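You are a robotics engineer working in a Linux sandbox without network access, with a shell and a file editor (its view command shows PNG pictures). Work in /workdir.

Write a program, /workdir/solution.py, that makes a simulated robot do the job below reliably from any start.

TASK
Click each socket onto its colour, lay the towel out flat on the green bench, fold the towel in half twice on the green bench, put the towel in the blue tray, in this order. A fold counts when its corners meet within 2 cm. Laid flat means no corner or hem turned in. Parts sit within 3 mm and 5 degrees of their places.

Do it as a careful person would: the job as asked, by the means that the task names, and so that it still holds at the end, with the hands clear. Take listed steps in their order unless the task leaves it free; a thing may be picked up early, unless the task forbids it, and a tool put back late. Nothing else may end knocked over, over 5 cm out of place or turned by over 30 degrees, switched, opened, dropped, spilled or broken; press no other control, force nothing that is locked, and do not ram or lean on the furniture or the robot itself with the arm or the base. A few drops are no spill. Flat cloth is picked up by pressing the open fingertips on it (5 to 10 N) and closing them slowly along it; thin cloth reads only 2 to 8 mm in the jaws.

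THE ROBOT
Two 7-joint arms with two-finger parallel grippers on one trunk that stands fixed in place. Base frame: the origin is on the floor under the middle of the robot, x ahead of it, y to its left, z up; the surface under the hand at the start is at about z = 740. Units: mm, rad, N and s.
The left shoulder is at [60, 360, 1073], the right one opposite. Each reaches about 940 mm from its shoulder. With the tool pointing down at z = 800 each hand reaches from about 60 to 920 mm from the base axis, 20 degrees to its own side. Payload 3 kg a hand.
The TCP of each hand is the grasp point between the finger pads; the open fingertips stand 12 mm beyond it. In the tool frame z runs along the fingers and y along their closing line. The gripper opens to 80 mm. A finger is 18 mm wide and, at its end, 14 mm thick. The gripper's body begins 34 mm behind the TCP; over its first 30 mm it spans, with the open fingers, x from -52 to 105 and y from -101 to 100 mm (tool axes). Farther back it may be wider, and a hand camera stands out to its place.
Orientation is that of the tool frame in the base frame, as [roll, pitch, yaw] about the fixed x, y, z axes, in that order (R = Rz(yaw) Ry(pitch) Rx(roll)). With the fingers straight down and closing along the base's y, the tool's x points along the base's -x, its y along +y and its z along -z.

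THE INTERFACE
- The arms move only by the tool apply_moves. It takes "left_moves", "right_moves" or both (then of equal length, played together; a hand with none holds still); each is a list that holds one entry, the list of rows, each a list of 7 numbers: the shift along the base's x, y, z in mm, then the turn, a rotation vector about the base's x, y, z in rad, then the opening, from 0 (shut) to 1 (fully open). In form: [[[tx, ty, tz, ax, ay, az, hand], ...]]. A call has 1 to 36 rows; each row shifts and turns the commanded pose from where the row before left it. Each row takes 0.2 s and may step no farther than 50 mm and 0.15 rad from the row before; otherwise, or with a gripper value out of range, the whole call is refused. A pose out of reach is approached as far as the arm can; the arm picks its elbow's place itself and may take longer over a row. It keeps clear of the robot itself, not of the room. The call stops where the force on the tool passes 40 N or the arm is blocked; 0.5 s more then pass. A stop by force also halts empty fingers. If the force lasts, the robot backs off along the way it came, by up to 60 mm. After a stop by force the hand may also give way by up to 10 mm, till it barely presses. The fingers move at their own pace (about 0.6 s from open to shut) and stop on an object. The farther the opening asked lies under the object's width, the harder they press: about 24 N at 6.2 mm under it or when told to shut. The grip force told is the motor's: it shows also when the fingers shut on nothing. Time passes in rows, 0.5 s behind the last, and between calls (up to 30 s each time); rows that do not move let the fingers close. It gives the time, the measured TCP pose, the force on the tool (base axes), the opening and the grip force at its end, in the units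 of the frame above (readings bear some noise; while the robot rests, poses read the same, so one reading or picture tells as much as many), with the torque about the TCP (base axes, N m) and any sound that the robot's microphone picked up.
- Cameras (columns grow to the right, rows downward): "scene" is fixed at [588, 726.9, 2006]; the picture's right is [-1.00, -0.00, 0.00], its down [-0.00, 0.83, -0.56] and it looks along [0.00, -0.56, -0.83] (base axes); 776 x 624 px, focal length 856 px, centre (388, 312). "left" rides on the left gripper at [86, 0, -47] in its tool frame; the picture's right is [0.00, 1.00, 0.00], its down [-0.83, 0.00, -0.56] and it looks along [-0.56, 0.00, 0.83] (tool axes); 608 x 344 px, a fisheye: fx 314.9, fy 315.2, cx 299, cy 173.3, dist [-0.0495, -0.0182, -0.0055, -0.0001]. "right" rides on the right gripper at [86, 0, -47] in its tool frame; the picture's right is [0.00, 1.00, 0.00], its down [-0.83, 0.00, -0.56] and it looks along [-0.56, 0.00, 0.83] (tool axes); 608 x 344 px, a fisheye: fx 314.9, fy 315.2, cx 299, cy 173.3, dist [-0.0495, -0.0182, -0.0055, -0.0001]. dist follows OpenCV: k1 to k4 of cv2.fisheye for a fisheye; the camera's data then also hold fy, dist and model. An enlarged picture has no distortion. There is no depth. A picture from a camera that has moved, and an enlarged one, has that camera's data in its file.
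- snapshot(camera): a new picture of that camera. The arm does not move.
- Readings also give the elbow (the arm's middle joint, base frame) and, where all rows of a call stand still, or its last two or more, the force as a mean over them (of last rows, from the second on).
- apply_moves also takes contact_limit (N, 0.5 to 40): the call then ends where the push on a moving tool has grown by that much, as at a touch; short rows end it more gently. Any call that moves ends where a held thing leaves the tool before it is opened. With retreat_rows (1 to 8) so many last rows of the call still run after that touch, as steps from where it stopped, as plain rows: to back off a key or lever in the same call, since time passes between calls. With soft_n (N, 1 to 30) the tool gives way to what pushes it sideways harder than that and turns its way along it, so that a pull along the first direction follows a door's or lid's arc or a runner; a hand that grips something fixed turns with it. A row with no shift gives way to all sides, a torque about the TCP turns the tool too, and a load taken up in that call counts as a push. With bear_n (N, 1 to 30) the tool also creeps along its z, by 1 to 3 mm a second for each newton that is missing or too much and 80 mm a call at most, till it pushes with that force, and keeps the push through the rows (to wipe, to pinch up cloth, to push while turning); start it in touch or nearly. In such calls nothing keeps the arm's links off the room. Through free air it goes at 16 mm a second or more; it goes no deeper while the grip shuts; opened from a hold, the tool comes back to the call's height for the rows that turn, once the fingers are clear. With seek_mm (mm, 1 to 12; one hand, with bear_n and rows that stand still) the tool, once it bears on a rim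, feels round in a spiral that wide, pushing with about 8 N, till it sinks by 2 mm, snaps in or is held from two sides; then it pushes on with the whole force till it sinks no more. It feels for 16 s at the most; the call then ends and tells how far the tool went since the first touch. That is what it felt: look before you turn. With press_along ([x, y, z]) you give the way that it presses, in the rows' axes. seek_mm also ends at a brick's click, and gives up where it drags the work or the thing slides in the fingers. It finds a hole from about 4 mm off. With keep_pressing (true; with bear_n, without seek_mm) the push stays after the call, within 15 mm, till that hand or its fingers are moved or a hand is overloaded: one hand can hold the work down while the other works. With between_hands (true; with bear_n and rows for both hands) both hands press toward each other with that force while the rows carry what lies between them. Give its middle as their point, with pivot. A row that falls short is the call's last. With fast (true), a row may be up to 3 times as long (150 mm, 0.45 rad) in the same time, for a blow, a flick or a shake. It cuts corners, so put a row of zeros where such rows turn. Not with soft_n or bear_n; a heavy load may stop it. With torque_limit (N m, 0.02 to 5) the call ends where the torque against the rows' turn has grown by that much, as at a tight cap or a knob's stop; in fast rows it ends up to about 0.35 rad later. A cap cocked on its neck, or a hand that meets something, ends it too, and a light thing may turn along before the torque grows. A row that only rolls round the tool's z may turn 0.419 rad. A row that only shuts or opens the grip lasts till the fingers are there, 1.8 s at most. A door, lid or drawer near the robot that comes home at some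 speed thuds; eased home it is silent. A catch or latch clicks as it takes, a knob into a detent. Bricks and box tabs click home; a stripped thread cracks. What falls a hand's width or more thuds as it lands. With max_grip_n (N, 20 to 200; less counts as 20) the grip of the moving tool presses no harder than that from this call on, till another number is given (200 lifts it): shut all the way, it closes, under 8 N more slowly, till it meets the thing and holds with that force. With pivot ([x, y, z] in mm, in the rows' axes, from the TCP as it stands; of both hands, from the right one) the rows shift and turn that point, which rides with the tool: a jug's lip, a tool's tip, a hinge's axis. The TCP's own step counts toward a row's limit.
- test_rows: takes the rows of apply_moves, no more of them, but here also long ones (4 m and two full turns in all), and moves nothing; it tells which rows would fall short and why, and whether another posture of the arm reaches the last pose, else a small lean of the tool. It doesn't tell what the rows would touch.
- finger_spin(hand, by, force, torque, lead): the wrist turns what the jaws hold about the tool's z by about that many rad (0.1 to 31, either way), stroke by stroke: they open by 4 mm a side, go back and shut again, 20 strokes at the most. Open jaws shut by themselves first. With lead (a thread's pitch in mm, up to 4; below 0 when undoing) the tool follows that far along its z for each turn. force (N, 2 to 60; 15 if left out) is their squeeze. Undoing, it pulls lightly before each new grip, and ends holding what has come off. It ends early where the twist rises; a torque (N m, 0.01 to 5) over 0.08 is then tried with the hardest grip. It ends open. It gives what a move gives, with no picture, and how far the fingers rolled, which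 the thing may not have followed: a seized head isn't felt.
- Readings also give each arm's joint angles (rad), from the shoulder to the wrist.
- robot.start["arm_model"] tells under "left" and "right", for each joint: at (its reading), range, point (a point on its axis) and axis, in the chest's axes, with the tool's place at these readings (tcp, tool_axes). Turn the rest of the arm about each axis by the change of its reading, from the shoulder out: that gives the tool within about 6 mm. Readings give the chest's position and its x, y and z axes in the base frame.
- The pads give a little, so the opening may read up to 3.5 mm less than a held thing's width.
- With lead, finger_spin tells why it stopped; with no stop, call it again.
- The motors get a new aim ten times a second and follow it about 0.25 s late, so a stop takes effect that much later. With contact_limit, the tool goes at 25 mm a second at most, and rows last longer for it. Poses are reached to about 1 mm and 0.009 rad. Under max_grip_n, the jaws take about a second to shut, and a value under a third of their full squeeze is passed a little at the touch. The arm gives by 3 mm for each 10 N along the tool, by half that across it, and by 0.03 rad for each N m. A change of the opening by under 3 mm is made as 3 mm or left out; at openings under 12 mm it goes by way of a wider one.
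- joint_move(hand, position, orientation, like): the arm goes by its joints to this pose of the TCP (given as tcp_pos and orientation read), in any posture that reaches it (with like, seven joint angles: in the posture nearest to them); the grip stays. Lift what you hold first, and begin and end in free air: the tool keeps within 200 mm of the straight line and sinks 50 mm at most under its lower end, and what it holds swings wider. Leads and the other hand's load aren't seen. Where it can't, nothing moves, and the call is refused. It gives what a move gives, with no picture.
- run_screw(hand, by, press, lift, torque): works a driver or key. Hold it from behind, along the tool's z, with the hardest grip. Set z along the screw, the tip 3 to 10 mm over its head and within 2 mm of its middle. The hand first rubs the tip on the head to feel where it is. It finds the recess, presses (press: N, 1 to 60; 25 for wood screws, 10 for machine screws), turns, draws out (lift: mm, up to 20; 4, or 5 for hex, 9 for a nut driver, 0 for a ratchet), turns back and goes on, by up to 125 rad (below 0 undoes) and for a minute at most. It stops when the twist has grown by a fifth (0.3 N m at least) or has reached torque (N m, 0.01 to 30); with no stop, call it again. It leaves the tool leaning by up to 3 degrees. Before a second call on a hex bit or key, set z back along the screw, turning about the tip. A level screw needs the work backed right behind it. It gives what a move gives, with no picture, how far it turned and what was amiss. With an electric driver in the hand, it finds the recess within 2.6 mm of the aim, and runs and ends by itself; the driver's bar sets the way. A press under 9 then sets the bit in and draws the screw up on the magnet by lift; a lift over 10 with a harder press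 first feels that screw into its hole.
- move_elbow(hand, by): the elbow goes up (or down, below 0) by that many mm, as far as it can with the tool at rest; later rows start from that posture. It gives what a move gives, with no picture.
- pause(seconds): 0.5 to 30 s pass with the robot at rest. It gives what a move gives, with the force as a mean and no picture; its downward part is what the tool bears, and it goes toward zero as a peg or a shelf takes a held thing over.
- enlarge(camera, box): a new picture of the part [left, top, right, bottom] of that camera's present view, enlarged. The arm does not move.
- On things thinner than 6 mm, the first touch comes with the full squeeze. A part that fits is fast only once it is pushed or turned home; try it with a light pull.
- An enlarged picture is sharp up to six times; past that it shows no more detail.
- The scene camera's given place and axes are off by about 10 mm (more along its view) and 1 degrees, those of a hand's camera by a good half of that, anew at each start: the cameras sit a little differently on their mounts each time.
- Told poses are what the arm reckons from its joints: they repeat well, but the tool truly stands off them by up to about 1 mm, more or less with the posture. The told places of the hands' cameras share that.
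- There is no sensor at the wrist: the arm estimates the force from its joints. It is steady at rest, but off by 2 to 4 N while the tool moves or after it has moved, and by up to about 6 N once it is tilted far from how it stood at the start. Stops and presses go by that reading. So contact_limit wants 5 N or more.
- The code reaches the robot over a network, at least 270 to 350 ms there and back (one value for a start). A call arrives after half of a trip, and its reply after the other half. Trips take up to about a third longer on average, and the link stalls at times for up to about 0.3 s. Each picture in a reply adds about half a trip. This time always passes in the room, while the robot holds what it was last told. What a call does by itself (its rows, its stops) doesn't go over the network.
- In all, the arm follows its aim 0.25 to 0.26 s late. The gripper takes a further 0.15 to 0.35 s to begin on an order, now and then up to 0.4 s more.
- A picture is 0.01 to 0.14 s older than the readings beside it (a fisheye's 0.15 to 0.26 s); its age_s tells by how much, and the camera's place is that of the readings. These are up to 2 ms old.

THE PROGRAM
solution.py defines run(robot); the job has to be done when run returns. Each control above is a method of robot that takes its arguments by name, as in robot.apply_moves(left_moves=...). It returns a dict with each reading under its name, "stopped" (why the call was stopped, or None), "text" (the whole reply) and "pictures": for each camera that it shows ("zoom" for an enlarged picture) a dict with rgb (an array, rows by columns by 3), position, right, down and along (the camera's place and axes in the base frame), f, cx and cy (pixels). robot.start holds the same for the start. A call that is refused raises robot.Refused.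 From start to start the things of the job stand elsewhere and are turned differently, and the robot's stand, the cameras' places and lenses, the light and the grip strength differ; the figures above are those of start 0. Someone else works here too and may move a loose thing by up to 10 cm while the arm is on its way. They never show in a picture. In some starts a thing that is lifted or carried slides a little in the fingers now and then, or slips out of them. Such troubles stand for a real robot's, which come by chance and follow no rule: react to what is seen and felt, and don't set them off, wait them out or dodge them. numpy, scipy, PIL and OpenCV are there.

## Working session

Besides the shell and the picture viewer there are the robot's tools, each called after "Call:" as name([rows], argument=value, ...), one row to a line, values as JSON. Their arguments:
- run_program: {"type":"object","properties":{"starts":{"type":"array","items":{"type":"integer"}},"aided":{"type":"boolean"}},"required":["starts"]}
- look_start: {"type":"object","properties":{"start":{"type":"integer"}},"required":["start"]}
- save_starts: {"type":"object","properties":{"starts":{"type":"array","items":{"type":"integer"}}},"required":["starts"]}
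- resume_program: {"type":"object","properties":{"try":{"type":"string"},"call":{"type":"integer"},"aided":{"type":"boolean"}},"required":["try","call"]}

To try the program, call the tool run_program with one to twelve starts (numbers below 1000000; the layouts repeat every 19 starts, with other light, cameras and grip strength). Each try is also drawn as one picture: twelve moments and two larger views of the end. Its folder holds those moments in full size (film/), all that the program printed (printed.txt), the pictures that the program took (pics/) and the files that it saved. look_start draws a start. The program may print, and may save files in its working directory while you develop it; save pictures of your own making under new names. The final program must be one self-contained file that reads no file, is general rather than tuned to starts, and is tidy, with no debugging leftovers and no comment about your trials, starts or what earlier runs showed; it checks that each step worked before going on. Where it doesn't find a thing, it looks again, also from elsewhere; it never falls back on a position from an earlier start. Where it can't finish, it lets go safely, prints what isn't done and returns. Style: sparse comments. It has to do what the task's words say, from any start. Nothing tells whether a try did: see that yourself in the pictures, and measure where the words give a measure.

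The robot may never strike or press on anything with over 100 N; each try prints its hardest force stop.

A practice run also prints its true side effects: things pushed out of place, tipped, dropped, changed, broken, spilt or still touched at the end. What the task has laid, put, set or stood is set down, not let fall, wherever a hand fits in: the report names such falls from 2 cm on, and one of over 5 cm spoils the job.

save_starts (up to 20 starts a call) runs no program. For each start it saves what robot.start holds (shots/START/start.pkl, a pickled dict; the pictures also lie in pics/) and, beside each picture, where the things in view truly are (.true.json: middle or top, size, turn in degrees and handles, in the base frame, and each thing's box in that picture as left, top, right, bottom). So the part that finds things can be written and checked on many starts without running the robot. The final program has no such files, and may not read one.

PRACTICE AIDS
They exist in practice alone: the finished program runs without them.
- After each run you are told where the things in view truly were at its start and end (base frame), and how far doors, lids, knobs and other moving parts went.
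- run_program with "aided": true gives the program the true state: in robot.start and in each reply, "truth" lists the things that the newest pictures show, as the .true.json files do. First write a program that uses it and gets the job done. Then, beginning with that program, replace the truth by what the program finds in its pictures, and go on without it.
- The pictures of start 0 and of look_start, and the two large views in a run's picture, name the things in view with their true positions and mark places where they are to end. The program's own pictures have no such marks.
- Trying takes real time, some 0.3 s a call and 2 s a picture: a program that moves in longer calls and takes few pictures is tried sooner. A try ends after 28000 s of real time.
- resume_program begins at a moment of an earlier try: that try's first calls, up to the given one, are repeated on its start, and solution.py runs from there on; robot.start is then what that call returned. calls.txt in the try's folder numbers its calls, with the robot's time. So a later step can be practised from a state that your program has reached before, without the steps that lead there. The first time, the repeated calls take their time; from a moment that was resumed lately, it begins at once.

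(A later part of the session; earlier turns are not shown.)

```bash
cd /workdir; cat src/10_head.py src/70_cloth.py src/75_tray.py src/90_run.py; cat dev/xt.py dev/x20.py; cat dev/build.sh dev/brief.sh
```

```text
"""Clicks the sockets onto their rail, then spreads the towel, folds it twice and lays it in the tray.

Units are mm, rad and N in the robot's base frame.
"""
from itertools import islice, permutations, product

import cv2
import numpy as np
from scipy.ndimage import gaussian_filter1d, minimum_filter1d
from scipy.optimize import least_squares
from scipy.spatial.transform import Rotation

HANDS = ("left", "right")
SIDE = {"left": 1, "right": -1}
BENCH = 740.0
UP = np.array([0.0, 0.0, 1.0])
DOWN = np.diag([-1.0, 1.0, -1.0])
SQUARE = np.array([[1.0, 1], [-1, 1], [-1, -1], [1, -1]])


class Trouble(Exception):
    """A step did not work out; it may be tried again."""


def other_hand(hand):
    return HANDS[hand == "left"]


def rot(vector):
    return Rotation.from_rotvec(vector).as_matrix()


def rotvec(matrix):
    return Rotation.from_matrix(matrix).as_rotvec()


def tool(yaw=0.0, pitch=0.0):
    """Fingers down, turned by yaw; a positive pitch lifts the camera."""
    return rot([0, 0, yaw]) @ rot([0, pitch, 0]) @ DOWN


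def norm(v):
    return float(np.linalg.norm(v))


def unit(v):
    v = np.asarray(v, float)
    return v / (np.linalg.norm(v, axis=-1, keepdims=True) + 1e-12)


def at(xy, z):
    return np.array([xy[0], xy[1], z], float)


def heading(v):
    return float(np.arctan2(v[1], v[0]))


def way(angle):
    return np.array([np.cos(angle), np.sin(angle)])


def across(v):
    return np.array([-v[1], v[0]])


def wrap(angle):
    return (angle + np.pi) % (2 * np.pi) - np.pi


def frame_along(z, x=(1.0, 0.0, 0.0)):
    """A frame with the given z axis whose x axis is as near to x as can be."""
    z = unit(z)
    y = np.cross(z, x)
    if norm(y) < 1e-6:
        y = np.cross(z, [0, 1.0, 0])
    y = unit(y)
    return np.column_stack([np.cross(y, z), y, z])


def turn_between(a, b):
    """The least turn, as a rotation vector, that takes direction a to direction b."""
    return unit(np.cross(a, b)) * np.arccos(np.clip(a @ b, -1, 1))


def box_corners(low, high):
    return np.array([[x, y, z] for x in (low[0], high[0]) for y in (low[1], high[1]) for z in (low[2], high[2])], float)


# ---------------------------------------------------------------- seeing the towel

CLOTH = BENCH + 1.5
TOWEL = 372.0


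def cloth_evidence(rgb):
    """Positive on the red towel, negative on the green bench and the blue tray."""
    r, g, b = np.moveaxis(rgb, -1, 0)
    red = np.clip((r - np.maximum(g, b)) / (r + g + 12) / 0.08, -1, 1)
    return np.where(red > 0, red * ramp((g - b) / (np.abs(r - b) + 6), 0.45, 0.3), red)


def largest_part(mask):
    outlines = cv2.findContours(np.uint8(mask), cv2.RETR_EXTERNAL, cv2.CHAIN_APPROX_NONE)[0]
    return max(outlines, key=cv2.contourArea)[:, 0] if outlines else np.zeros((1, 2), np.int32)


def even_outline(points):
    """A closed outline, anticlockwise and smoothed, with a point to each mm."""
    points = gaussian_filter1d(points, 1.5, axis=0, mode="wrap")
    if cv2.contourArea(np.float32(points), True) < 0:
        points = points[::-1]
    points = np.r_[points, points[:1]]
    run = np.r_[0, np.cumsum(np.linalg.norm(np.diff(points, axis=0), axis=1))]
    return np.column_stack([np.interp(np.arange(0, run[-1] + 1e-9), run, points[:, k]) for k in (0, 1)])


class Tip:
    """A place where the towel sticks out; crisp is the chance that it is one of the towel's own corners."""

    def __init__(self, outline, k, crisp):
        self.outline, self.xy, self.crisp = np.roll(outline, -k, 0), outline[k], crisp

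    def beside(self, run):
        """The outline's point so far anticlockwise from the tip, and the way out of the towel there."""
        return self.outline[run], -across(unit(self.outline[run + 14] - self.outline[run - 14]))


class Towel:
    """The towel's footprint: what all views agree that it covers."""

    def __init__(self, views, middle, left_out=(), z=CLOTH):
        self.grid = grid = Grid(middle - 400, middle + 400, 1.0)
        self.maps = [view.flatten(grid, z) for view in views]
        self.evidence = np.array([np.where(free > 0.9, cloth_evidence(rgb), 0) for rgb, free in self.maps])
        covered = (self.evidence > 0.5).any(0) & ~(self.evidence < 0).any(0)
        for outline in left_out:
            covered &= ~grid.paint(outline)
        self.outline = even_outline(grid.place(largest_part(cv2.morphologyEx(np.uint8(covered), cv2.MORPH_OPEN, disc(1)))))
        self.mask = grid.paint(self.outline)
        self.share = self.mask.sum() / TOWEL ** 2
        self.middle = grid.xy[self.mask].mean(0)
        if self.share > 0.05:
            self.fit_sides()
            self.measure_lift()

    def measure_lift(self):
        """How far the views differ: along the outline, little at a flat hem; at the corners, as a rough height in mm."""
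        disputed = self.grid.xy[(self.evidence > 0.3).any(0) & (self.evidence < -0.3).any(0)]
        self.curls = (np.linalg.norm(self.corners[:, None] - disputed, axis=2) < 35).sum(1) / 40
        along = unit(np.roll(self.outline, -4, 0) - np.roll(self.outline, 4, 0))
        beyond = self.outline[:, None] - across(along.T).T[:, None] * np.arange(0.5, 14)[:, None]
        column, row = np.moveaxis(np.clip(np.round(self.grid.pixel(beyond)).astype(int), 0, len(self.mask) - 1), -1, 0)
        self.lift = np.sort((self.evidence[:, row, column] > 0).sum(2), axis=0)[-2]

    def fit_sides(self):
        """Fits four straight sides; side k runs anticlockwise from corner k to the next."""
        middle, size, degrees = cv2.minAreaRect(np.float32(self.outline))
        rough = Rectangle(middle, np.radians(degrees), np.array(size) / 2).outline()
        ways = unit(np.roll(rough, -1, 0) - rough)
        self.nearest = np.array([(self.outline - c) @ across(w) for c, w in zip(rough, ways)]).argmin(0)
        lines = []
        for k in range(4):
            points = self.outline[self.nearest == k]
            points = points if len(points) > 20 else np.linspace(rough[k], rough[(k + 1) % 4], 9)
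            vx, vy, x, y = cv2.fitLine(np.float32(points), cv2.DIST_L1, 0, 0.01, 0.01).ravel()
            along = np.array([vx, vy]) * np.sign(ways[k] @ [vx, vy])
            lines.append((-across(along), np.array([x, y])) if along @ ways[k] > 0.9 else (-across(ways[k]), rough[k]))
        self.normals = np.array([normal for normal, _ in lines], float)
        offsets = np.array([normal @ point for normal, point in lines])
        self.corners = np.array([np.linalg.solve(self.normals[[k - 1, k]], offsets[[k - 1, k]]) for k in range(4)])
        self.lengths = np.linalg.norm(np.roll(self.corners, -1, 0) - self.corners, axis=1)
        self.gaps = np.linalg.norm(self.corners[:, None] - self.outline, axis=2).min(1)
        astray = np.abs(self.outline @ self.normals.T - offsets).min(1)
        astray *= np.linalg.norm(self.corners[:, None] - self.outline, axis=2).min(0) > 45
        self.astray = np.array([astray[self.nearest == k].max(initial=0) for k in range(4)])

    def facing(self, direction):
        """The side that looks most nearly this way."""
        return int((self.normals @ direction).argmax())

    def on_side(self, k):
        """The outline's point at the middle of a side."""
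        k %= 4
        aim = (self.corners[k] + self.corners[(k + 1) % 4]) / 2
        near = self.outline[np.argsort(np.linalg.norm(self.outline - aim, axis=1))[:25]]
        return aim + self.normals[k] * np.median((near - aim) @ self.normals[k])

    def is_oblong(self, k, length, breadth, slack, gap):
        """Whether it is a clean rectangle whose side k has this length."""
        return (np.abs(np.roll(self.lengths, -k) - [length, breadth] * 2).max() < slack
                and max(self.gaps.max(), self.astray.max()) < gap)

    def corner_tip(self, k):
        return Tip(self.outline, int(np.linalg.norm(self.outline - self.corners[k % 4], axis=1).argmin()), 1.0)

    def tips(self):
        def angles(reach):
            ahead, behind = (np.roll(self.outline, n, 0) - self.outline for n in (-reach, reach))
            return (np.arctan2(behind[:, 1], behind[:, 0]) - np.arctan2(ahead[:, 1], ahead[:, 0])) % (2 * np.pi)

        close, angle, wide = angles(8), angles(22), angles(45)
        found = []
        for k in np.flatnonzero((angle == minimum_filter1d(angle, 41, mode="wrap")) & (angle < 2.6)):
            lift = max(self.lift.take(k + side * np.arange(6, 41), mode="wrap").mean() for side in (-1, 1))
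            odds = 3.8 - 2.8 * max(close[k] - 1.9, 0) - 1.1 * abs(wide[k] - 1.6) - 1.6 * np.log1p(lift)
            found.append(Tip(self.outline, k, 1 / (1 + np.exp(-odds))))
        return found

    def still_at(self, view, xy):
        """Whether a new picture shows the outline round a place as it was."""
        rgb, free = view.flatten(self.grid, CLOTH)
        seen = (free > 0.9) & (np.linalg.norm(self.grid.xy - xy, axis=2) < 50)
        evidence = cloth_evidence(rgb[seen])
        return np.where(self.mask[seen], evidence < -0.3, evidence > 0.3).sum() < 0.1 * seen.sum() + 50


# ---------------------------------------------------------------- the tray

TRAY = np.array([130.0, 130.0])
RIM = BENCH + 30


class Tray:
    """The tray, which the right hand slides aside for the towel's sake and later back."""

    def __init__(self, arms):
        self.arms = arms
        self.place = None
        self.moved, self.turned = np.zeros(2), 0.0

    def overlook(self, xy, yaw=0.9, pitch=0.4, radius=520):
        arms = self.arms
        p, axes = arms.viewpoint("right", at(xy, BENCH), yaw, pitch, 430)
        arms.move({"right": [(at(arms.tcp("right"), max(arms.tcp("right")[2], BENCH + 150)),), (p, axes, 80)]})
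        return arms.look("right", at(xy, BENCH), radius)

    def find(self, xy):
        for shift in ((0, 0), (0, -200), (200, 0), (0, 300)):
            spot = np.array(xy) + shift
            for _ in range(3):
                view = self.overlook(spot)
                grid = Grid(spot - 420, spot + 420, 3.0)
                rgb, free = view.flatten(grid, RIM)
                place, score = grid.find_rectangle((likeness(rgb, 5) - bench_likeness(rgb)) * free, TRAY,
                                                   np.radians(np.arange(-45, 45, 1.0)))
                note("tray", place.middle, place.angle * 57.3, score)
                if score < 0.22:
                    break
                if norm(place.middle - spot) < 90 and score > 0.35:
                    self.place = place
                    return view
                spot = place.middle
        raise Trouble("the tray was not found")

    def has_strayed(self, views, grid):
        """Whether the pictures show much of the tray's blue away from its place."""
        maps = [view.flatten(grid, BENCH + 5) for view in views]
        blue = sum(likeness(rgb, 5) * free for rgb, free in maps) / (sum(free for _, free in maps) + 0.3)
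        return ((blue > 0.6) & (self.place.outside(grid.xy) > 20)).sum() * grid.cell ** 2 > 3000

    def slide(self, shift, turn):
        """Slides it, then looks how far it went; tries again if that is not near enough."""
        arms = self.arms
        goal = self.moved + shift, self.turned + turn
        for _ in range(4):
            shift, turn, before = goal[0] - self.moved, goal[1] - self.turned, self.place
            if norm(shift) < 15 and abs(turn) < 0.12:
                return
            try:
                held = self.pull(shift, turn)
            except Trouble as trouble:
                note("TROUBLE", trouble)
                held = False
            arms.grip(["right"], [26])
            arms.rise("right", RIM + 100)
            self.find(before.middle + held * shift)
            arms.straighten("right")
            if held:
                self.moved = self.moved + self.place.middle - before.middle
                self.turned += turn + wrap(4 * (self.place.angle - before.angle - turn)) / 4
        raise Trouble("the tray could not be slid into place")

    def pull(self, shift, turn):
        """Takes the tray by a wall and pulls it along; tells whether the wall was in the fingers."""
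        arms, place = self.arms, self.place
        paths = []
        for normal, side in product(np.r_[place.axes.T, -place.axes.T], (1, -1)):
            arm, yaw = at(normal * (TRAY[0] - 2), 0), heading(normal) + side * np.pi / 2
            paths.append([(at(place.middle + t * shift, RIM - 6) + rot(t * t * turn * UP) @ arm, tool(yaw + t * t * turn))
                          for t in np.linspace(0, 1, 6)])
        path = min(paths, key=lambda path: max(abs(skeleton("right", *pose)[1] - 500) / 50
                                               + wrist_angle("right", pose[0], lean_and_yaw("right", *pose)[3])[1] for pose in path))
        p, axes = path[0]
        arms.go("right", (p + 120 * UP, axes, 26), (p + 30 * UP,))
        if arms.move({"right": (p,)}, step=5, contact_limit=9):
            return False
        arms.grip(["right"], [0] * 3)
        note("wall", arms.width("right"))
        if arms.width("right") < 0.8:
            return False
        arms.move({"right": [(p + UP, axes) for p, axes in path[1:]]}, step=15)
        return True


# ---------------------------------------------------------------- the job

def run(robot):
    arms = Arms(robot)
    sockets = SocketJob(arms)
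    try:
        sockets.run()
    except Trouble as trouble:
        print(f"Not done: the sockets ({trouble}) and the towel.")
    else:
        towel = TowelJob(arms, sockets.rail, sockets.board)
        for name, step in (("the towel", towel.run), ("putting the tray back", towel.return_tray)):
            try:
                step()
            except Trouble as trouble:
                print(f"Not done: {name} ({trouble}).")
    arms.park(*HANDS)
def towel_truth(job):
    t=[t for t in (job.arms.robot.truth or []) if t['name']=='towel']
    return t[0] if t else None
def truth(job,towel=None):
    t=towel_truth(job)
    if not t: return ''
    C=np.array(t['own_corners']); D=np.linalg.norm(C[:,None]-C,axis=2)
    return 'open %.2f z %s d %s'%(t['lies_open'],(C[:,2]-740).astype(int).tolist(),[int(D[i,j]) for i,j in ((0,1),(1,2),(2,3),(3,0),(0,2),(1,3))])
def label(job,tip):
    t=towel_truth(job)
    if not t: return ''
    d=np.linalg.norm(np.array(t['own_corners'])[:,:2]-tip.xy,axis=1); return '%d:%d'%(d.argmin(),d.min())
STYLES=((15,15,1.571,40),(13,13,-0.785,44))
def STYLE(job,towel):
    return STYLES[int(job.variant%2)] if towel.share>0.45 else STYLES[1]
_srun=SocketJob.run
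def _srun2(self):
    try: _srun(self); note('SOCKETS done',self.arms.now['clock'])
    except Trouble as e: note('SOCKETS FAILED',e); print('SOCKETS FAILED',e); self.use(self.main_hand)
SocketJob.run=_srun2
_frun=run
def run(robot):
    _frun(robot); t=[t for t in (robot.truth or []) if t['name']=='towel']
#!/bin/bash
# build.sh [experiment.py] -> development build with hooks;  build.sh final -> clean file
cd /workdir
if [ "$1" = final ]; then cat src/[0-9]*.py | grep -v '^ *note(' > solution.py; else cat src/[0-9]*.py $1 dev/hooks.py > solution.py; fi
python3 -c "import ast;ast.parse(open('solution.py').read())" && wc -l solution.py
#!/bin/bash
cd /workdir; for d in runs/$1; do [ -f $d/log.txt ] || continue; echo "== $d"; grep -E '^(##|pinched|STATE|TROUBLE|taut|MOVED|hangs|spine|IN TRAY|Trace|[A-Z][A-Z]+ )|blocked' $d/log.txt | sed -E 's/\.[0-9]([],])/\1/g; s/, /,/g' | cut -c1-${2:-150}; done
```

```bash
cd /workdir; cat src/20_view.py src/40_sockets.py; cat dev/hooks.py
```

```text
# ---------------------------------------------------------------- pictures

COLOURS = ("pink", "red", "orange", "yellow", "green", "blue", "purple", "white")
HUES = ((347, 16, 0.18, 0.72), (3, 12, 0.55, 9), (24, 12, 0.58, 9), (48, 14, 0.55, 9),
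        (122, 30, 0.42, 9), (218, 24, 0.35, 9), (272, 32, 0.2, 9))


def ramp(x, low, high):
    return np.clip((x - low) / (high - low), 0, 1)


def hue_sat_val(rgb):
    hsv = cv2.cvtColor(np.asarray(rgb, np.float32).reshape(-1, 1, 3) / 255, cv2.COLOR_RGB2HSV)
    return np.moveaxis(hsv.reshape(np.shape(rgb)), -1, 0)


def likeness(rgb, colour):
    """How well pixels match one of COLOURS, from 0 to 1."""
    hue, sat, val = hue_sat_val(rgb)
    if COLOURS[colour] == "white":
        return ramp(sat, 0.3, 0.2) * ramp(val, 0.15, 0.3)
    middle, spread, palest, deepest = HUES[colour]
    off = np.abs((hue - middle + 180) % 360 - 180)
    return (ramp(off, spread, spread / 2) * ramp(sat, palest - 0.06, palest + 0.06)
            * ramp(sat, deepest + 0.06, deepest - 0.06) * ramp(val, 0.05, 0.1))


def blur(image, sigma):
    return cv2.GaussianBlur(np.asarray(image, np.float32), (0, 0), sigma)


def disc(radius):
    return cv2.getStructuringElement(cv2.MORPH_ELLIPSE, (2 * int(radius) + 1,) * 2)


def lattice(reach, step):
    line = np.arange(-reach, reach + step / 2, step)
    return np.stack(np.meshgrid(line, line, [0.0]), -1).reshape(-1, 3)


def camera_pose(picture):
    return np.array(picture["position"], float), np.column_stack([picture["right"], picture["down"], picture["along"]])


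class View:
    """A picture without distortion; mount is the camera's error as a shift and a turn in its own axes."""

    def __init__(self, picture, camera, mount):
        self.camera = camera
        self.img = blur(picture["rgb"], 0.8)
        self.told = camera_pose(picture)
        self.f = picture["f"]
        self.centre = np.array([picture["cx"], picture["cy"]]) - 0.5
        self.free = np.ones(self.img.shape[:2], np.float32)
        self.fields = {}
        self.set_mount(mount)

    def set_mount(self, mount):
        p, axes = self.told
        self.p, self.axes = p + axes @ mount[:3], axes @ rot(mount[3:])

    def project(self, points):
        q = (np.asarray(points, float) - self.p) @ self.axes
        return self.centre + self.f * q[..., :2] / np.maximum(q[..., 2:], 1e-3)

    def scale(self, point):
        """Pixels per mm at a point."""
        return self.f / max((point - self.p) @ self.axes[:, 2], 20.0)

    def hide(self, points):
        """Leaves out the part of the picture that a convex thing covers."""
        uv = np.clip(self.project(points), -9999, 9999).astype(np.int32)
        cv2.fillConvexPoly(self.free, cv2.convexHull(uv), 0)

    def sample(self, uv, image=None):
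        image = self.img if image is None else image
        flat = np.clip(uv.reshape(-1, 2), -9, 9999).astype(np.float32)
        grid = np.resize(flat, (-(-len(flat) // 1024), 1024, 2))
        out = cv2.remap(image, grid, None, cv2.INTER_LINEAR)
        return out.reshape((-1,) + image.shape[2:])[:len(flat)].reshape(uv.shape[:-1] + image.shape[2:])

    def sees(self, points):
        return self.sample(self.project(points), self.free)

    def flatten(self, grid, z):
        """The picture laid onto a level plane, and where that plane is in view."""
        uv = self.project(grid.points(z))
        return self.sample(uv), self.sample(uv, self.free)

    def edge_field(self, sigma):
        """The way of the edges at each pixel (as a doubled angle), whatever their contrast."""
        sigma = max(round(2 * sigma) / 2, 0.5)
        if sigma not in self.fields:
            self.fields[sigma] = blur(edge_ways(blur(self.img, 0.3 + sigma / 3)), sigma) * self.free[..., None]
        return self.fields[sigma]


def edge_ways(image):
    gx, gy = (cv2.Sobel(image, cv2.CV_32F, *d, scale=0.125) for d in ((1, 0), (0, 1)))
    xx, yy, xy = (gx * gx).sum(2), (gy * gy).sum(2), (gx * gy).sum(2)
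    return np.dstack([xx - yy, 2 * xy]) / (xx + yy + 12)[..., None]


class Grid:
    """A map of a rectangle of the bench: rows run along x, columns along y."""

    def __init__(self, low, high, cell):
        self.low, self.cell = np.array(low[:2], float), cell
        self.xy = np.stack(np.meshgrid(*(np.arange(a, b, cell) for a, b in zip(low[:2], high[:2])), indexing="ij"), -1)
        self.shape = self.xy.shape[:2]

    def points(self, z):
        return np.dstack([self.xy, np.full(self.shape, z)])

    def pixel(self, xy):
        return ((np.asarray(xy)[..., :2] - self.low) / self.cell)[..., ::-1]

    def place(self, pixel):
        return self.low + np.asarray(pixel, float)[..., ::-1] * self.cell

    def paint(self, outline):
        mask = np.zeros(self.shape, np.uint8)
        cv2.fillPoly(mask, [np.round(self.pixel(outline)).astype(np.int32)], 1)
        return mask > 0

    def peaks(self, score, count, apart):
        score, found = score.copy(), []
        while len(found) < count and score.max() > 0:
            found.append(self.xy[np.unravel_index(score.argmax(), self.shape)])
            score[np.linalg.norm(self.xy - found[-1], axis=2) < apart] = 0
        return found

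    def find_rectangle(self, evidence, half, headings):
        """The middle and heading of the rectangle with the most evidence in it and the least round it."""
        reach = int(np.hypot(*half) / self.cell + 8)
        around = Grid([-reach * self.cell] * 2, [(reach + 0.5) * self.cell] * 2, self.cell)
        best = (-np.inf, None, 0.0)
        for angle in headings:
            out = (np.abs(around.xy @ np.column_stack([way(angle), across(way(angle))])) - half).max(2)
            kernel = np.clip(-out / self.cell, -1, 1) * (out < 15) * np.where(out > -15, 1, 0.2)
            score = cv2.filter2D(np.float32(evidence), -1, np.float32(kernel / np.abs(kernel).sum()), borderType=0)
            if score.max() > best[0]:
                best = (score.max(), self.xy[np.unravel_index(score.argmax(), self.shape)], angle)
        return Rectangle(best[1], best[2], half), best[0]


class Rectangle:
    def __init__(self, middle, angle, half):
        self.middle, self.angle, self.half = np.array(middle, float), angle, np.array(half, float)
        self.axes = np.column_stack([way(angle), across(way(angle))])

    def outline(self, margin=0.0):
        return self.middle + SQUARE * (self.half + margin) @ self.axes.T

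    def rim(self, z):
        corners = self.outline()
        return np.array([at(xy, z) for xy in np.linspace(corners, np.roll(corners, 1, 0), 50).reshape(-1, 2)])

    def outside(self, xy):
        """How far points lie outside; negative within."""
        return (np.abs((np.asarray(xy)[..., :2] - self.middle) @ self.axes) - self.half).max(-1)


def bench_likeness(rgb):
    hue, sat, val = hue_sat_val(rgb)
    return ramp(np.abs(hue - 128), 55, 42) * ramp(sat, 0.12, 0.2) * ramp(val, 0.04, 0.08)


# ---------------------------------------------------------------- the sockets

LENGTH, BAND = 32.0, 20.0
LIKELY, CERTAIN = 0.22, 0.45
RADII = np.array([[7.9, 6.5, 4.4], [7.9, 7.4, 5.1], [8.7, 8.7, 6.2], [9.2, 9.1, 6.8],
                  [10.3, 10.3, 7.4], [11.4, 11.5, 8.7], [12.7, 12.8, 9.7], [14.8, 14.4, 11.2]])


class Socket:
    """A socket by the middle of its coloured end (foot) and the way from there to its chrome end."""

    def __init__(self, colour, foot, axis, score=0.0):
        self.colour, self.foot, self.axis, self.score = colour, foot, axis, score
        self.radius = RADII[colour, 0]
        self.middle = foot + axis * LENGTH / 2
        self.stands = axis[2] > 0.7

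    def hull(self, margin=0.0):
        frame = frame_along(self.axis)
        rim = [frame[:, :2] @ way(a) * (self.radius + margin) for a in np.arange(12) * np.pi / 6]
        return np.array([self.foot + r + self.axis * h for r in rim for h in (-margin, LENGTH + margin)])


def socket_model(colour, from_top):
    """Edge points, their tangents and points of the colour; x is toward the viewer, z along the socket."""
    band, top, bore = RADII[colour]
    front, whole = np.linspace(-1.3, 1.3, 9), np.arange(16) * np.pi / 8
    arcs = [(band, 0, front), (top, BAND, front), (top, LENGTH, whole), (bore, LENGTH, whole)]
    if not from_top:
        arcs = [(top, LENGTH - 0.5, front), (band, BAND, front), (band, 0, whole), (4.2, 0, whole)]
    arcs.append((band, 9.5, front[2:7]))
    points = [[*r * way(a), h] for r, h, angles in arcs for a in angles]
    tangents = [[*across(way(a)), 0] for _, _, angles in arcs for a in angles]
    for h in np.linspace(2, LENGTH - 2, 8):
        points += [[0.7, side * (band if h < BAND else top), h] for side in (-1, 1)]
        tangents += [[0, 0, 1]] * 2
    paint = [[*band * way(a), h] for a in (-0.9, -0.3, 0.3, 0.9) for h in (3, 7, 11, 15)]
    chrome = [[*top * way(a), h] for a in (-0.7, 0, 0.7) for h in (25, 29)]
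    return np.array(points), np.array(tangents, float), np.array(paint + chrome)


def socket_scores(views, colour, feet, axes, sharpness):
    """How well sockets at these poses match the pictures' edges and colours, from 0 to about 1."""
    models = [np.array(part) for part in zip(socket_model(colour, False), socket_model(colour, True))]
    edges = edge_weight = tint = tint_weight = 0
    for view in views:
        if not view.sees(feet[::7] + axes[::7] * LENGTH / 2).any():
            continue
        to_camera = view.p - feet - axes * LENGTH / 2
        height = (to_camera * axes).sum(1)
        toward = unit(to_camera - height[:, None] * axes)
        frames = np.stack([toward, np.cross(axes, toward), axes], 1)
        points, tangents, faces = (m[(height > 0).astype(int)] @ frames for m in models)
        scale = view.scale(feet[0])
        uv = view.project(points + feet[:, None])
        du, dv = np.moveaxis(view.project(points + feet[:, None] + 0.1 * tangents) - uv, -1, 0) / (0.1 * scale)
        length = np.hypot(du, dv) + 1e-6
        field = view.sample(uv, view.edge_field(sharpness * scale))
        edges += ((field[..., 0] * (dv * dv - du * du) - field[..., 1] * 2 * du * dv) / length).sum(1)
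        edge_weight += (view.sample(uv, view.free) * length).sum(1)
        uv = view.project(faces + feet[:, None])
        side_on = (unit(to_camera) * toward).sum(1, keepdims=True)
        weight = view.sample(uv, view.free) * ramp(side_on, 0.1, 0.4)
        rgb = view.sample(uv)
        like, contrast = likeness(rgb, colour) * weight, 0.5
        if COLOURS[colour] == "white":
            shade = rgb.sum(2) / (np.median(rgb[:, :16].sum(2), axis=1, keepdims=True) + 1)
            like, contrast = like * ramp(np.abs(shade - 1), 0.4, 0.2), 0.5 * (axes[:, 2] < 0.5)
        tint += like[:, :16].mean(1) - contrast * like[:, 16:].mean(1)
        tint_weight += weight[:, :16].mean(1)
    if np.isscalar(edges):
        return np.zeros(len(feet))
    return edges / (edge_weight + 10) * (0.3 + 0.7 * ramp((tint + 0.05) / (tint_weight + 0.1), 0, 0.8))


def best_socket(views, colour, middles, axes, sharpness):
    """The best of all pairs of these middles and axes."""
    middles, axes = np.repeat(middles, len(axes), 0), np.tile(axes, (len(middles), 1))
    feet = middles - axes * LENGTH / 2
    scores = socket_scores(views, colour, feet, axes, sharpness)
    k = scores.argmax()
    return Socket(colour, feet[k], axes[k], scores[k])


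def refine_socket(views, socket, reach=3.0):
    for span, step, turn in ((reach, 1.0, 0.1), (1.0, 0.25, 0.03)):
        axes = [socket.axis] if socket.stands else [rot(UP * a * turn) @ socket.axis for a in range(-3, 4)]
        socket = best_socket(views, socket.colour, socket.middle + lattice(span, step), np.array(axes), 0.2 + 0.4 * step)
    return socket


def socket_near(views, colour, xy):
    """The best socket round a place: standing or lying, on the bench or on the board."""
    level = np.array([at(way(a), 0) for a in np.arange(24) * np.pi / 12])
    found = []
    for height, axes, step in ((LENGTH / 2, UP[None], 2.0), (RADII[colour, 0], level, 3.0)):
        for ground in (BOARD, BENCH):
            rough = best_socket(views, colour, at(xy, ground + height) + lattice(15, step), axes, 0.5 * step)
            found.append(refine_socket(views, rough) if rough.score > 0.08 else rough)
        if max(s.score for s in found) > CERTAIN:
            break
    return max(found, key=lambda s: s.score)


def socket_hints(views, grid, colour):
    """Maps that peak where a socket of this colour may be."""
    tint = rings = seen = 0
    radius = RADII[colour, 1:, None] / grid.cell
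    angles = np.arange(24) * np.pi / 12
    for view in views:
        rgb, free = view.flatten(grid, BOARD + 6)
        like = likeness(rgb, colour) * free
        if COLOURS[colour] == "white":
            like *= rgb.min(2) / 255
        elif COLOURS[colour] != "green":
            large = cv2.morphologyEx(np.uint8(blur(like, 2) > 0.3), cv2.MORPH_OPEN, disc(26 / grid.cell))
            like *= 1 - cv2.dilate(large, disc(45 / grid.cell))
        tint += cv2.morphologyEx(blur(like, 5 / grid.cell), cv2.MORPH_TOPHAT, np.ones((int(50 / grid.cell),) * 2))
        seen += free
        if COLOURS[colour] == "white":
            rgb, free = view.flatten(grid, BOARD + LENGTH)
            field = blur(edge_ways(rgb), 0.8) * free[..., None]
            for r in radius:
                for a in angles:
                    rings += cv2.warpAffine(field @ way(2 * a), np.c_[np.eye(2), r * way(a)], grid.shape[::-1])
    seen = blur(seen, 3) + 0.5
    return [tint / seen] + ([] if np.isscalar(rings) else [rings / seen])


def find_socket(views, grid, colour, allowed):
    spots = [xy for hint in socket_hints(views, grid, colour) for xy in grid.peaks(hint * allowed, 4, 22)]
    best = Socket(colour, np.zeros(3), UP)
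    for xy in spots:
        if best.score < CERTAIN:
            best = max(best, socket_near(views, colour, xy), key=lambda s: s.score)
    return best




# ======== development hooks
import pickle as _pk, time as _time, traceback as _tb
_LOG = open('log.txt', 'w'); _N = [0, 0]; _T0 = _time.time()
def _fmt(x):
    if isinstance(x, np.ndarray): return str(np.round(x.astype(float), 2 if np.abs(x).max(initial=0) < 4 else 1).tolist()).replace(' ', '')
    if isinstance(x, (float, np.floating)): return '%.2f' % x
    if isinstance(x, (list, tuple)): return '(' + ' '.join(_fmt(y) for y in x) + ')'
    return str(x)
def note(*a): print(*[_fmt(x) for x in a], file=_LOG, flush=True)
class _Spy:
    def __init__(s, r): s._r = r; s.start = r.start; s.Refused = r.Refused; s.truth = r.start.get('truth'); s.pic = None
    def __getattr__(s, name):
        def call(**kw):
            out = getattr(s._r, name)(**kw); _N[0] += 1
            if out.get('truth'): s.truth = out['truth']
            if name == 'enlarge': s.pic = out['pictures']['zoom']
            elif name == 'test_rows': note('  #%d test' % _N[0], out['text'][:260].replace('\n', ' '))
            else:
                hs = [h for h in HANDS if h + '_moves' in kw or kw.get('hand') == h] or HANDS
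                note('  #%d t=%.0f' % (_N[0], out['clock']), name if name != 'apply_moves' else len(kw[hs[0] + '_moves'][0]), {k: v for k, v in kw.items() if 'moves' not in k} or '',
                     *[(h[0], np.array(out[h + '_tcp_pos']), np.round(out[h + '_wrist_force']).astype(int).tolist(), out[h + '_gripper_width'], round(out[h + '_grip_force'])) for h in hs],
                     (out['stopped'] or '')[:150], out.get('heard', '') or '',
                     *['| ' + l[:220] for l in out['text'].split('\n') if l.strip() and not l.startswith(('clock', 'left_', 'right_', 'chest', 'left joints', 'right joints', 'stopped', 'heard', 'truth'))][:3])
            return out
        return call
_look = Arms.look
def _look2(self, camera, point, radius):
    import sys
    v = _look(self, camera, point, radius); _N[1] += 1; v.name = 'v%03d_%s' % (_N[1], sys._getframe(1).f_code.co_name.strip('<>'))
    pic = dict(self.robot.pic); pic['rgb'] = cv2.imencode('.png', pic['rgb'])[1]
    _pk.dump(dict(pic=pic, camera=camera, mount=self.mounts[camera].copy(), free=np.packbits(v.free > 0.5), truth=self.robot.truth,
                  now={k: x for k, x in self.now.items() if k not in ('pictures', 'arm_model')}), open(v.name + '.pkl', 'wb'))
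    note('  #%d %s %s' % (_N[0], v.name, camera))
    return v
Arms.look = _look2
_run = run
def run(robot):
    try: _run(_Spy(robot))
    except Exception: note(_tb.format_exc()); print(_tb.format_exc()[-400:])
    note('real time', _time.time() - _T0)
```

```bash
cd /workdir; for s in 380 381 383; do echo "=== $s"; awk '/SOCKETS/{print; exit} {print}' runs/047_start$s/log.txt | grep -vE '^(judge|track|in hand|\[|  *)' | cut -c1-170 | grep -v '^found' | head -90; done
```

```text
=== 380
spotted [512.0,114.0,766.0] 6.51
board [464.0,174.0] -1.50 0.61
rail [511.3,110.3,766.0] [-0.1,-0.1,57.3] 3048 [-1.4,1.2,10.9,0.2,0.0,0.1] [1.5,4.6,-7.9,0.2,-0.7,0.4] 0.71
board [465.7,173.6] 0.00 0.63
## pink [442.3,175.3,774.0] [0.0,-0.0,0.0,-0.29]
close [0.25,-1.0,0.0] [0.0,0.0,1.0] 0.44
touch at [-0.2,0.6,7.1]
pressed to [-0.21,0.97,-0.52] {} True
## orange [349.8,235.0,774.0] [0.0,-0.0,0.0,-0.29]
close [0.5,-2.0,0.0] [0.0,0.0,1.0] 0.47
touch at [-0.6,-0.6,7.3]
pressed to [-0.9,-0.3,7.2] {} False
pressed to [-2.85,0.85,-1.82] {'seek_mm': 4.0} True
## yellow [554.5,169.0,774.0] [0.0,-0.0,0.0,-0.89]
close [0.25,-0.25,0.0] [0.0,0.0,1.0] 0.48
touch at [-0.6,-0.4,8.6]
pressed to [-1.58,1.14,-0.97] {} True
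## green [618.8,246.3,774.0] [0.0,-0.0,0.0,-0.29]
close [-0.75,0.5,0.0] [0.0,0.0,1.0] 0.47
touch at [-0.4,1.1,5.3]
pressed to [-0.2,1.06,-0.22] {} True
## blue [311.0,223.5,774.0] [0.0,-0.0,0.0,-0.29]
close [-0.25,-2.0,0.0] [0.0,0.0,1.0] 0.47
touch at [-0.1,1.4,5.1]
pressed to [0.03,0.95,-0.21] {} True
## purple [373.3,180.0,774.0] [0.0,-0.0,0.0,-0.29]
close [0.25,-1.0,0.0] [0.0,0.0,1.0] 0.47
touch at [-0.3,0.9,6.4]
pressed to [-0.17,1.18,-0.0] {} True
## red [482.5,-136.1,757.0] [-0.54,0.26,0.0,-2.02]
close [5.2,6.0,0.0] [0.44,0.9,0.0] 0.15
TROUBLE the socket is not where it was
straightened left [-0.68,-0.39,0.87,2.54,0.32,0.9,-1.62] [0.16,-0.26,0.04,2.55,-0.05,0.87,-1.34] 3.06
board [465.9,174.8] 0.00 0.66
## white [299.3,309.9,757.0] [-0.87,-0.06,0.0,1.64]
close [-0.5,-2.0,0.0] [-0.07,1.0,0.0] 0.50
set down [-0.1,-0.3,5.4]
stands [506.6,215.6,752.0] [0.0,0.0,1.0] 0.46
## white [506.6,215.6,774.0] [0.0,-0.0,0.0,-0.29]
close [0.0,-0.25,0.0] [0.0,0.0,1.0] 0.47
TROUBLE the fingers met something
straightened left [-0.91,-0.54,1.09,2.52,0.52,0.97,-1.77] [0.15,-0.26,0.05,2.55,-0.05,0.86,-1.34] 4.38
board [465.7,175.1] -1.50 0.66
## white [506.6,215.8,774.0] [0.0,-0.0,0.0,-0.29]
close [0.5,-1.0,0.0] [0.0,0.0,1.0] 0.48
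TROUBLE the fingers met something
board [466.3,174.2] -1.50 0.66
## red [482.7,-136.5,757.0] [-0.54,0.25,0.0,-2.0]
close [4.0,4.0,0.0] [0.42,0.91,0.0] 0.14
TROUBLE the socket is not where it was
board [466.2,174.2] -1.50 0.66
## white [507.1,215.2,774.0] [0.0,-0.0,0.0,-0.29]
close [0.0,-0.5,0.0] [0.0,0.0,1.0] 0.47
TROUBLE the fingers met something
straightened left [0.87,-0.33,-0.67,2.54,-0.32,0.89,-1.14] [0.16,-0.26,0.03,2.55,-0.05,0.86,-1.35] 3.47
board [466.4,173.9] -1.50 0.66
## red [482.6,-137.2,757.0] [-0.54,0.25,0.0,-2.0]
close [4.2,4.5,0.0] [0.42,0.91,0.0] 0.13
TROUBLE the socket is not where it was
board [466.3,174.1] -1.50 0.66
## white [507.1,215.4,774.0] [0.0,-0.0,0.0,-0.29]
close [0.0,-0.75,0.0] [0.0,0.0,1.0] 0.48
TROUBLE the fingers met something
board [466.3,174.2] -1.50 0.66
## red [482.9,-136.8,757.0] [-0.55,0.25,0.0,-1.99]
close [3.75,3.75,0.0] [0.41,0.91,0.0] 0.15
TROUBLE the socket is not where it was
straightened left [0.88,-0.33,-0.67,2.54,-0.34,0.9,-1.12] [0.17,-0.26,0.03,2.56,-0.06,0.86,-1.33] 2.67
board [466.2,174.0] -1.50 0.66
## white [507.1,215.2,774.0] [0.0,-0.0,0.0,-0.29]
close [1.0,-1.0,0.0] [0.0,0.0,1.0] 0.48
TROUBLE the fingers met something
board [466.4,174.3] -1.50 0.66
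## red [482.6,-136.1,757.0] [-0.55,0.25,0.0,-1.99]
close [4.2,4.0,0.0] [0.41,0.91,0.0] 0.14
TROUBLE the socket is not where it was
board [466.3,174.1] -1.50 0.66
## white [507.1,215.0,774.0] [0.0,-0.0,0.0,-0.29]
close [0.0,-0.25,0.0] [0.0,0.0,1.0] 0.48
TROUBLE the fingers met something
straightened left [0.88,-0.33,-0.68,2.54,-0.33,0.9,-1.13] [0.16,-0.26,0.04,2.55,-0.05,0.86,-1.35] 3.13
board [466.3,174.1] -1.50 0.66
## red [482.7,-136.0,757.0] [-0.55,0.25,0.0,-1.99]
close [4.2,4.2,0.0] [0.41,0.91,0.0] 0.14
TROUBLE the socket is not where it was
board [466.3,174.3] -1.50 0.66
## white [507.0,215.6,774.0] [0.0,-0.0,0.0,-0.29]
close [0.5,-1.0,0.0] [0.0,0.0,1.0] 0.46
TROUBLE the fingers met something
board [466.2,174.2] -1.50 0.66
=== 381
spotted [509.0,69.0,766.0] 6.19
board [458.0,156.0] 7.50 0.62
rail [508.2,73.9,766.0] [-0.0,0.0,57.3] 2848 [-0.48,0.44,0.21,0.04,0.34,0.07] [0.05,-3.52,0.92,0.2,0.47,-0.32] 0.59
board [459.6,157.9] 7.50 0.65
## pink [380.2,154.9,774.0] [0.0,-0.0,0.0,-0.29]
close [0.25,-0.5,0.0] [0.0,0.0,1.0] 0.49
touch at [-0.8,3.96,1.7]
pressed to [-2.7,3.7,-5.0] {} False
pressed to [0.5,8.3,-11.1] {'seek_mm': 4.0} True
TROUBLE the socket is not on its stud
board [459.0,157.0] 7.50 0.67
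## yellow [485.2,236.1,774.0] [0.0,-0.0,0.0,-0.29]
close [0.0,0.0,0.0] [0.0,0.0,1.0] 0.55
touch at [-0.1,0.0,5.4]
pressed to [-0.22,0.41,-0.47] {} True
## green [598.7,257.4,774.0] [0.0,-0.0,0.0,-0.29]
close [-0.25,0.25,0.0] [0.0,0.0,1.0] 0.55
touch at [-0.2,0.4,6.1]
pressed to [-0.81,0.69,-0.51] {} True
## blue [327.9,137.9,774.0] [0.0,-0.0,0.0,-0.29]
close [0.0,-0.5,0.0] [0.0,0.0,1.0] 0.57
touch at [-0.3,0.4,8.0]
pressed to [-0.42,0.47,-0.66] {} True
## purple [559.7,174.4,774.0] [0.0,-0.0,0.0,-0.29]
close [0.5,0.0,0.0] [0.0,0.0,1.0] 0.56
touch at [-0.6,0.7,6.1]
pressed to [-0.77,-0.04,-1.21] {} True
## white [426.2,161.1,774.0] [0.0,-0.0,0.0,-0.29]
close [1.25,-0.25,0.0] [0.0,0.0,1.0] 0.51
touch at [0.4,-0.0,8.1]
pressed to [-0.18,-1.86,-2.12] {} False
pressed to [-0.4,-12.8,-3.7] {'seek_mm': 4.0} False
pressed to [-2.8,-13.2,-5.2] {} False
pressed at [-4.0,-13.2,-4.2]
board [460.7,157.6] 7.50 0.71
touch at [-0.4,0.2,8.3]
pressed to [-1.58,0.07,-0.86] {'seek_mm': 4.0} True
## red [565.9,-173.6,769.0] [-0.06,0.45,0.0,-3.01]
close [6.0,-4.2,0.0] [0.97,-0.26,0.0] 0.11
TROUBLE the socket is not where it was
board [459.9,157.6] 7.50 0.70
## red [472.9,165.4,774.0] [0.0,-0.0,0.0,-0.29]
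close [0.0,-0.25,0.0] [0.0,0.0,1.0] 0.58
touch at [-0.2,3.12,2.1]
pressed to [-1.4,3.5,-5.8] {} True
TROUBLE the socket is not on its stud
board [460.2,157.8] 7.50 0.70
TROUBLE no way to take the orange socket
board [460.2,157.8] 7.50 0.70
TROUBLE no way to take the orange socket
board [460.2,157.7] 7.50 0.70
TROUBLE no way to take the orange socket
board [460.1,158.0] 7.50 0.70
TROUBLE no way to take the orange socket
board [460.1,157.8] 7.50 0.70
TROUBLE no way to take the orange socket
board [460.2,157.9] 7.50 0.70
TROUBLE no way to take the orange socket
board [460.2,157.9] 7.50 0.70
TROUBLE no way to take the orange socket
board [460.2,157.7] 7.50 0.70
board [460.1,157.9] 7.50 0.70
SOCKETS FAILED sockets not clicked on: orange
=== 383
spotted [467.0,111.0,766.0] 4.69
board [467.0,171.0] 0.00 0.57
rail [464.7,111.0,765.9] [0.0,0.7,57.3] 2691 [0.5,0.7,4.1,0.4,-0.1,-0.2] [-3.16,-0.88,-3.55,0.38,-0.48,-0.09] 0.56
board [465.3,167.9] 1.50 0.60
## white [373.0,242.5,774.0] [0.0,-0.0,0.0,-0.29]
close [0.5,0.25,0.0] [0.0,0.0,1.0] 0.52
touch at [0.8,-0.7,8.1]
pressed to [1.31,0.23,-0.39] {} True
## purple [310.2,252.0,774.0] [0.0,-0.0,0.0,-0.29]
close [1.75,0.25,0.0] [0.0,0.0,1.0] 0.54
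touch at [0.7,0.8,7.5]
pressed to [0.98,0.89,0.6] {} True
## blue [409.2,183.5,774.0] [0.0,-0.0,0.0,-0.29]
close [0.75,-0.75,0.0] [0.0,0.0,1.0] 0.50
touch at [0.2,0.7,8.7]
pressed to [0.42,0.7,0.39] {} True
## green [481.7,218.7,774.0] [0.0,-0.0,0.0,0.01]
close [0.25,-0.75,0.0] [0.0,0.0,1.0] 0.32
touch at [0.7,0.7,6.9]
pressed to [1.19,0.94,-0.03] {} True
## yellow [442.2,226.7,774.0] [0.0,-0.0,0.0,-0.29]
close [0.5,-0.75,0.0] [0.0,0.0,1.0] 0.54
touch at [-0.3,0.8,8.4]
pressed to [0.05,1.02,-0.25] {} True
## red [570.0,193.2,774.0] [0.0,-0.0,0.0,-0.29]
close [2.0,-1.75,0.0] [0.0,0.0,1.0] 0.48
touch at [0.3,0.7,7.7]
pressed to [1.01,1.04,-0.88] {} True
## pink [504.0,252.7,774.0] [0.0,-0.0,0.0,-0.29]
close [2.25,-1.25,0.0] [0.0,0.0,1.0] 0.41
touch at [0.1,0.9,7.9]
pressed to [0.13,0.74,-1.31] {} True
TROUBLE no way to take the orange socket
straightened left [-0.42,-0.36,0.64,2.58,0.21,0.88,-1.52] [0.18,-0.3,0.04,2.58,-0.05,0.87,-1.31] 4.31
board [463.0,169.6] 0.00 0.58
TROUBLE no way to take the orange socket
board [462.7,170.3] 0.00 0.58
TROUBLE no way to take the orange socket
board [462.6,169.9] 0.00 0.58
TROUBLE no way to take the orange socket
board [462.7,170.3] 0.00 0.58
TROUBLE no way to take the orange socket
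board [462.8,167.3] 0.00 0.58
TROUBLE no way to take the orange socket
board [462.8,169.7] 0.00 0.58
TROUBLE no way to take the orange socket
board [462.9,169.9] 0.00 0.58
board [462.8,169.8] 0.00 0.59
SOCKETS FAILED sockets not clicked on: orange
```

```bash
cd /workdir; grep -n -A14 '^## white \[506.6,215.6' runs/047_start380/log.txt | cut -c1-260; grep -n '^found' runs/047_start380/log.txt | head -24
```

```text
281:## white [506.6,215.6,774.0] [0.0,-0.0,0.0,-0.29]
282-  #191 t=319 9  (l [506.4,215.3,818.4] (0 0 0) 59.80 0)  
283-  #192 v057_handle left
284-close [0.0,-0.25,0.0] [0.0,0.0,1.0] 0.47
285-  #193 t=322 1  (l [506.5,215.5,801.9] (0 0 0) 43.90 0)  
286-  #194 t=323 6 {'contact_limit': 9} (l [506.9,215.7,796.1] (1 1 1) 40.10 0) stopped in row 4 (left hand): the force on the tool changed by as much as was asked; the commanded pose now lies on the row's line, as far along as th 
287-TROUBLE the fingers met something
288-  #195 t=324 1  (l [506.9,215.6,796.2] (1 1 0) 50.00 0)  
289-  #196 t=326 3  (l [506.4,215.5,830.4] (1 2 1) 50.00 0)  
290-  #197 t=327 1  (l [506.6,215.2,869.2] (1 2 1) 50.00 0)  
291-  #198 t=329 1  (l [506.7,215.4,868.9] (1 2 2) 79.90 0)  
292-  #199 t=331 7  (l [381.9,182.8,999.4] (0 -1 0) 79.90 0)  
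293-  #200 v058_views_of left
294-  #201 v059_views_of left
295-  #202 t=335 9  (l [410.7,254.1,998.6] (2 2 0) 79.90 0)  
56:found pink [442.3,175.3,752.0] [0.0,0.0,1.0] 0.75
57:found red [473.8,-154.1,747.9] [0.44,0.9,0.0] 0.34
58:found orange [349.8,235.0,752.0] [0.0,0.0,1.0] 0.41
59:found yellow [554.5,169.0,752.0] [0.0,0.0,1.0] 0.69
60:found green [618.8,246.3,752.0] [0.0,0.0,1.0] 0.69
61:found blue [311.0,223.5,752.0] [0.0,0.0,1.0] 0.62
62:found purple [373.3,180.0,752.0] [0.0,0.0,1.0] 0.48
63:found white [301.4,282.6,754.8] [-0.07,1.0,0.0] 0.69
255:found red [474.5,-151.9,747.9] [0.41,0.91,0.0] 0.33
256:found white [301.2,283.0,754.8] [-0.07,1.0,0.0] 0.66
313:found red [474.0,-153.0,747.9] [0.41,0.91,0.0] 0.32
314:found white [506.6,215.8,752.0] [0.0,0.0,1.0] 0.61
346:found red [474.3,-154.7,747.9] [0.42,0.91,0.0] 0.33
347:found white [507.0,215.1,752.0] [0.0,0.0,1.0] 0.59
377:found red [474.2,-154.1,747.9] [0.41,0.91,0.0] 0.32
378:found white [507.1,215.2,752.0] [0.0,0.0,1.0] 0.60
412:found red [474.3,-155.4,747.9] [0.42,0.91,0.0] 0.32
413:found white [507.2,215.2,752.0] [0.0,0.0,1.0] 0.59
443:found red [474.3,-154.5,747.9] [0.41,0.91,0.0] 0.34
444:found white [507.1,215.4,752.0] [0.0,0.0,1.0] 0.59
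476:found red [474.7,-155.0,747.9] [0.41,0.91,0.0] 0.33
477:found white [507.3,215.1,752.0] [0.0,0.0,1.0] 0.59
509:found red [473.8,-154.2,747.9] [0.44,0.9,0.0] 0.32
510:found white [507.1,215.2,752.0] [0.0,0.0,1.0] 0.59
```

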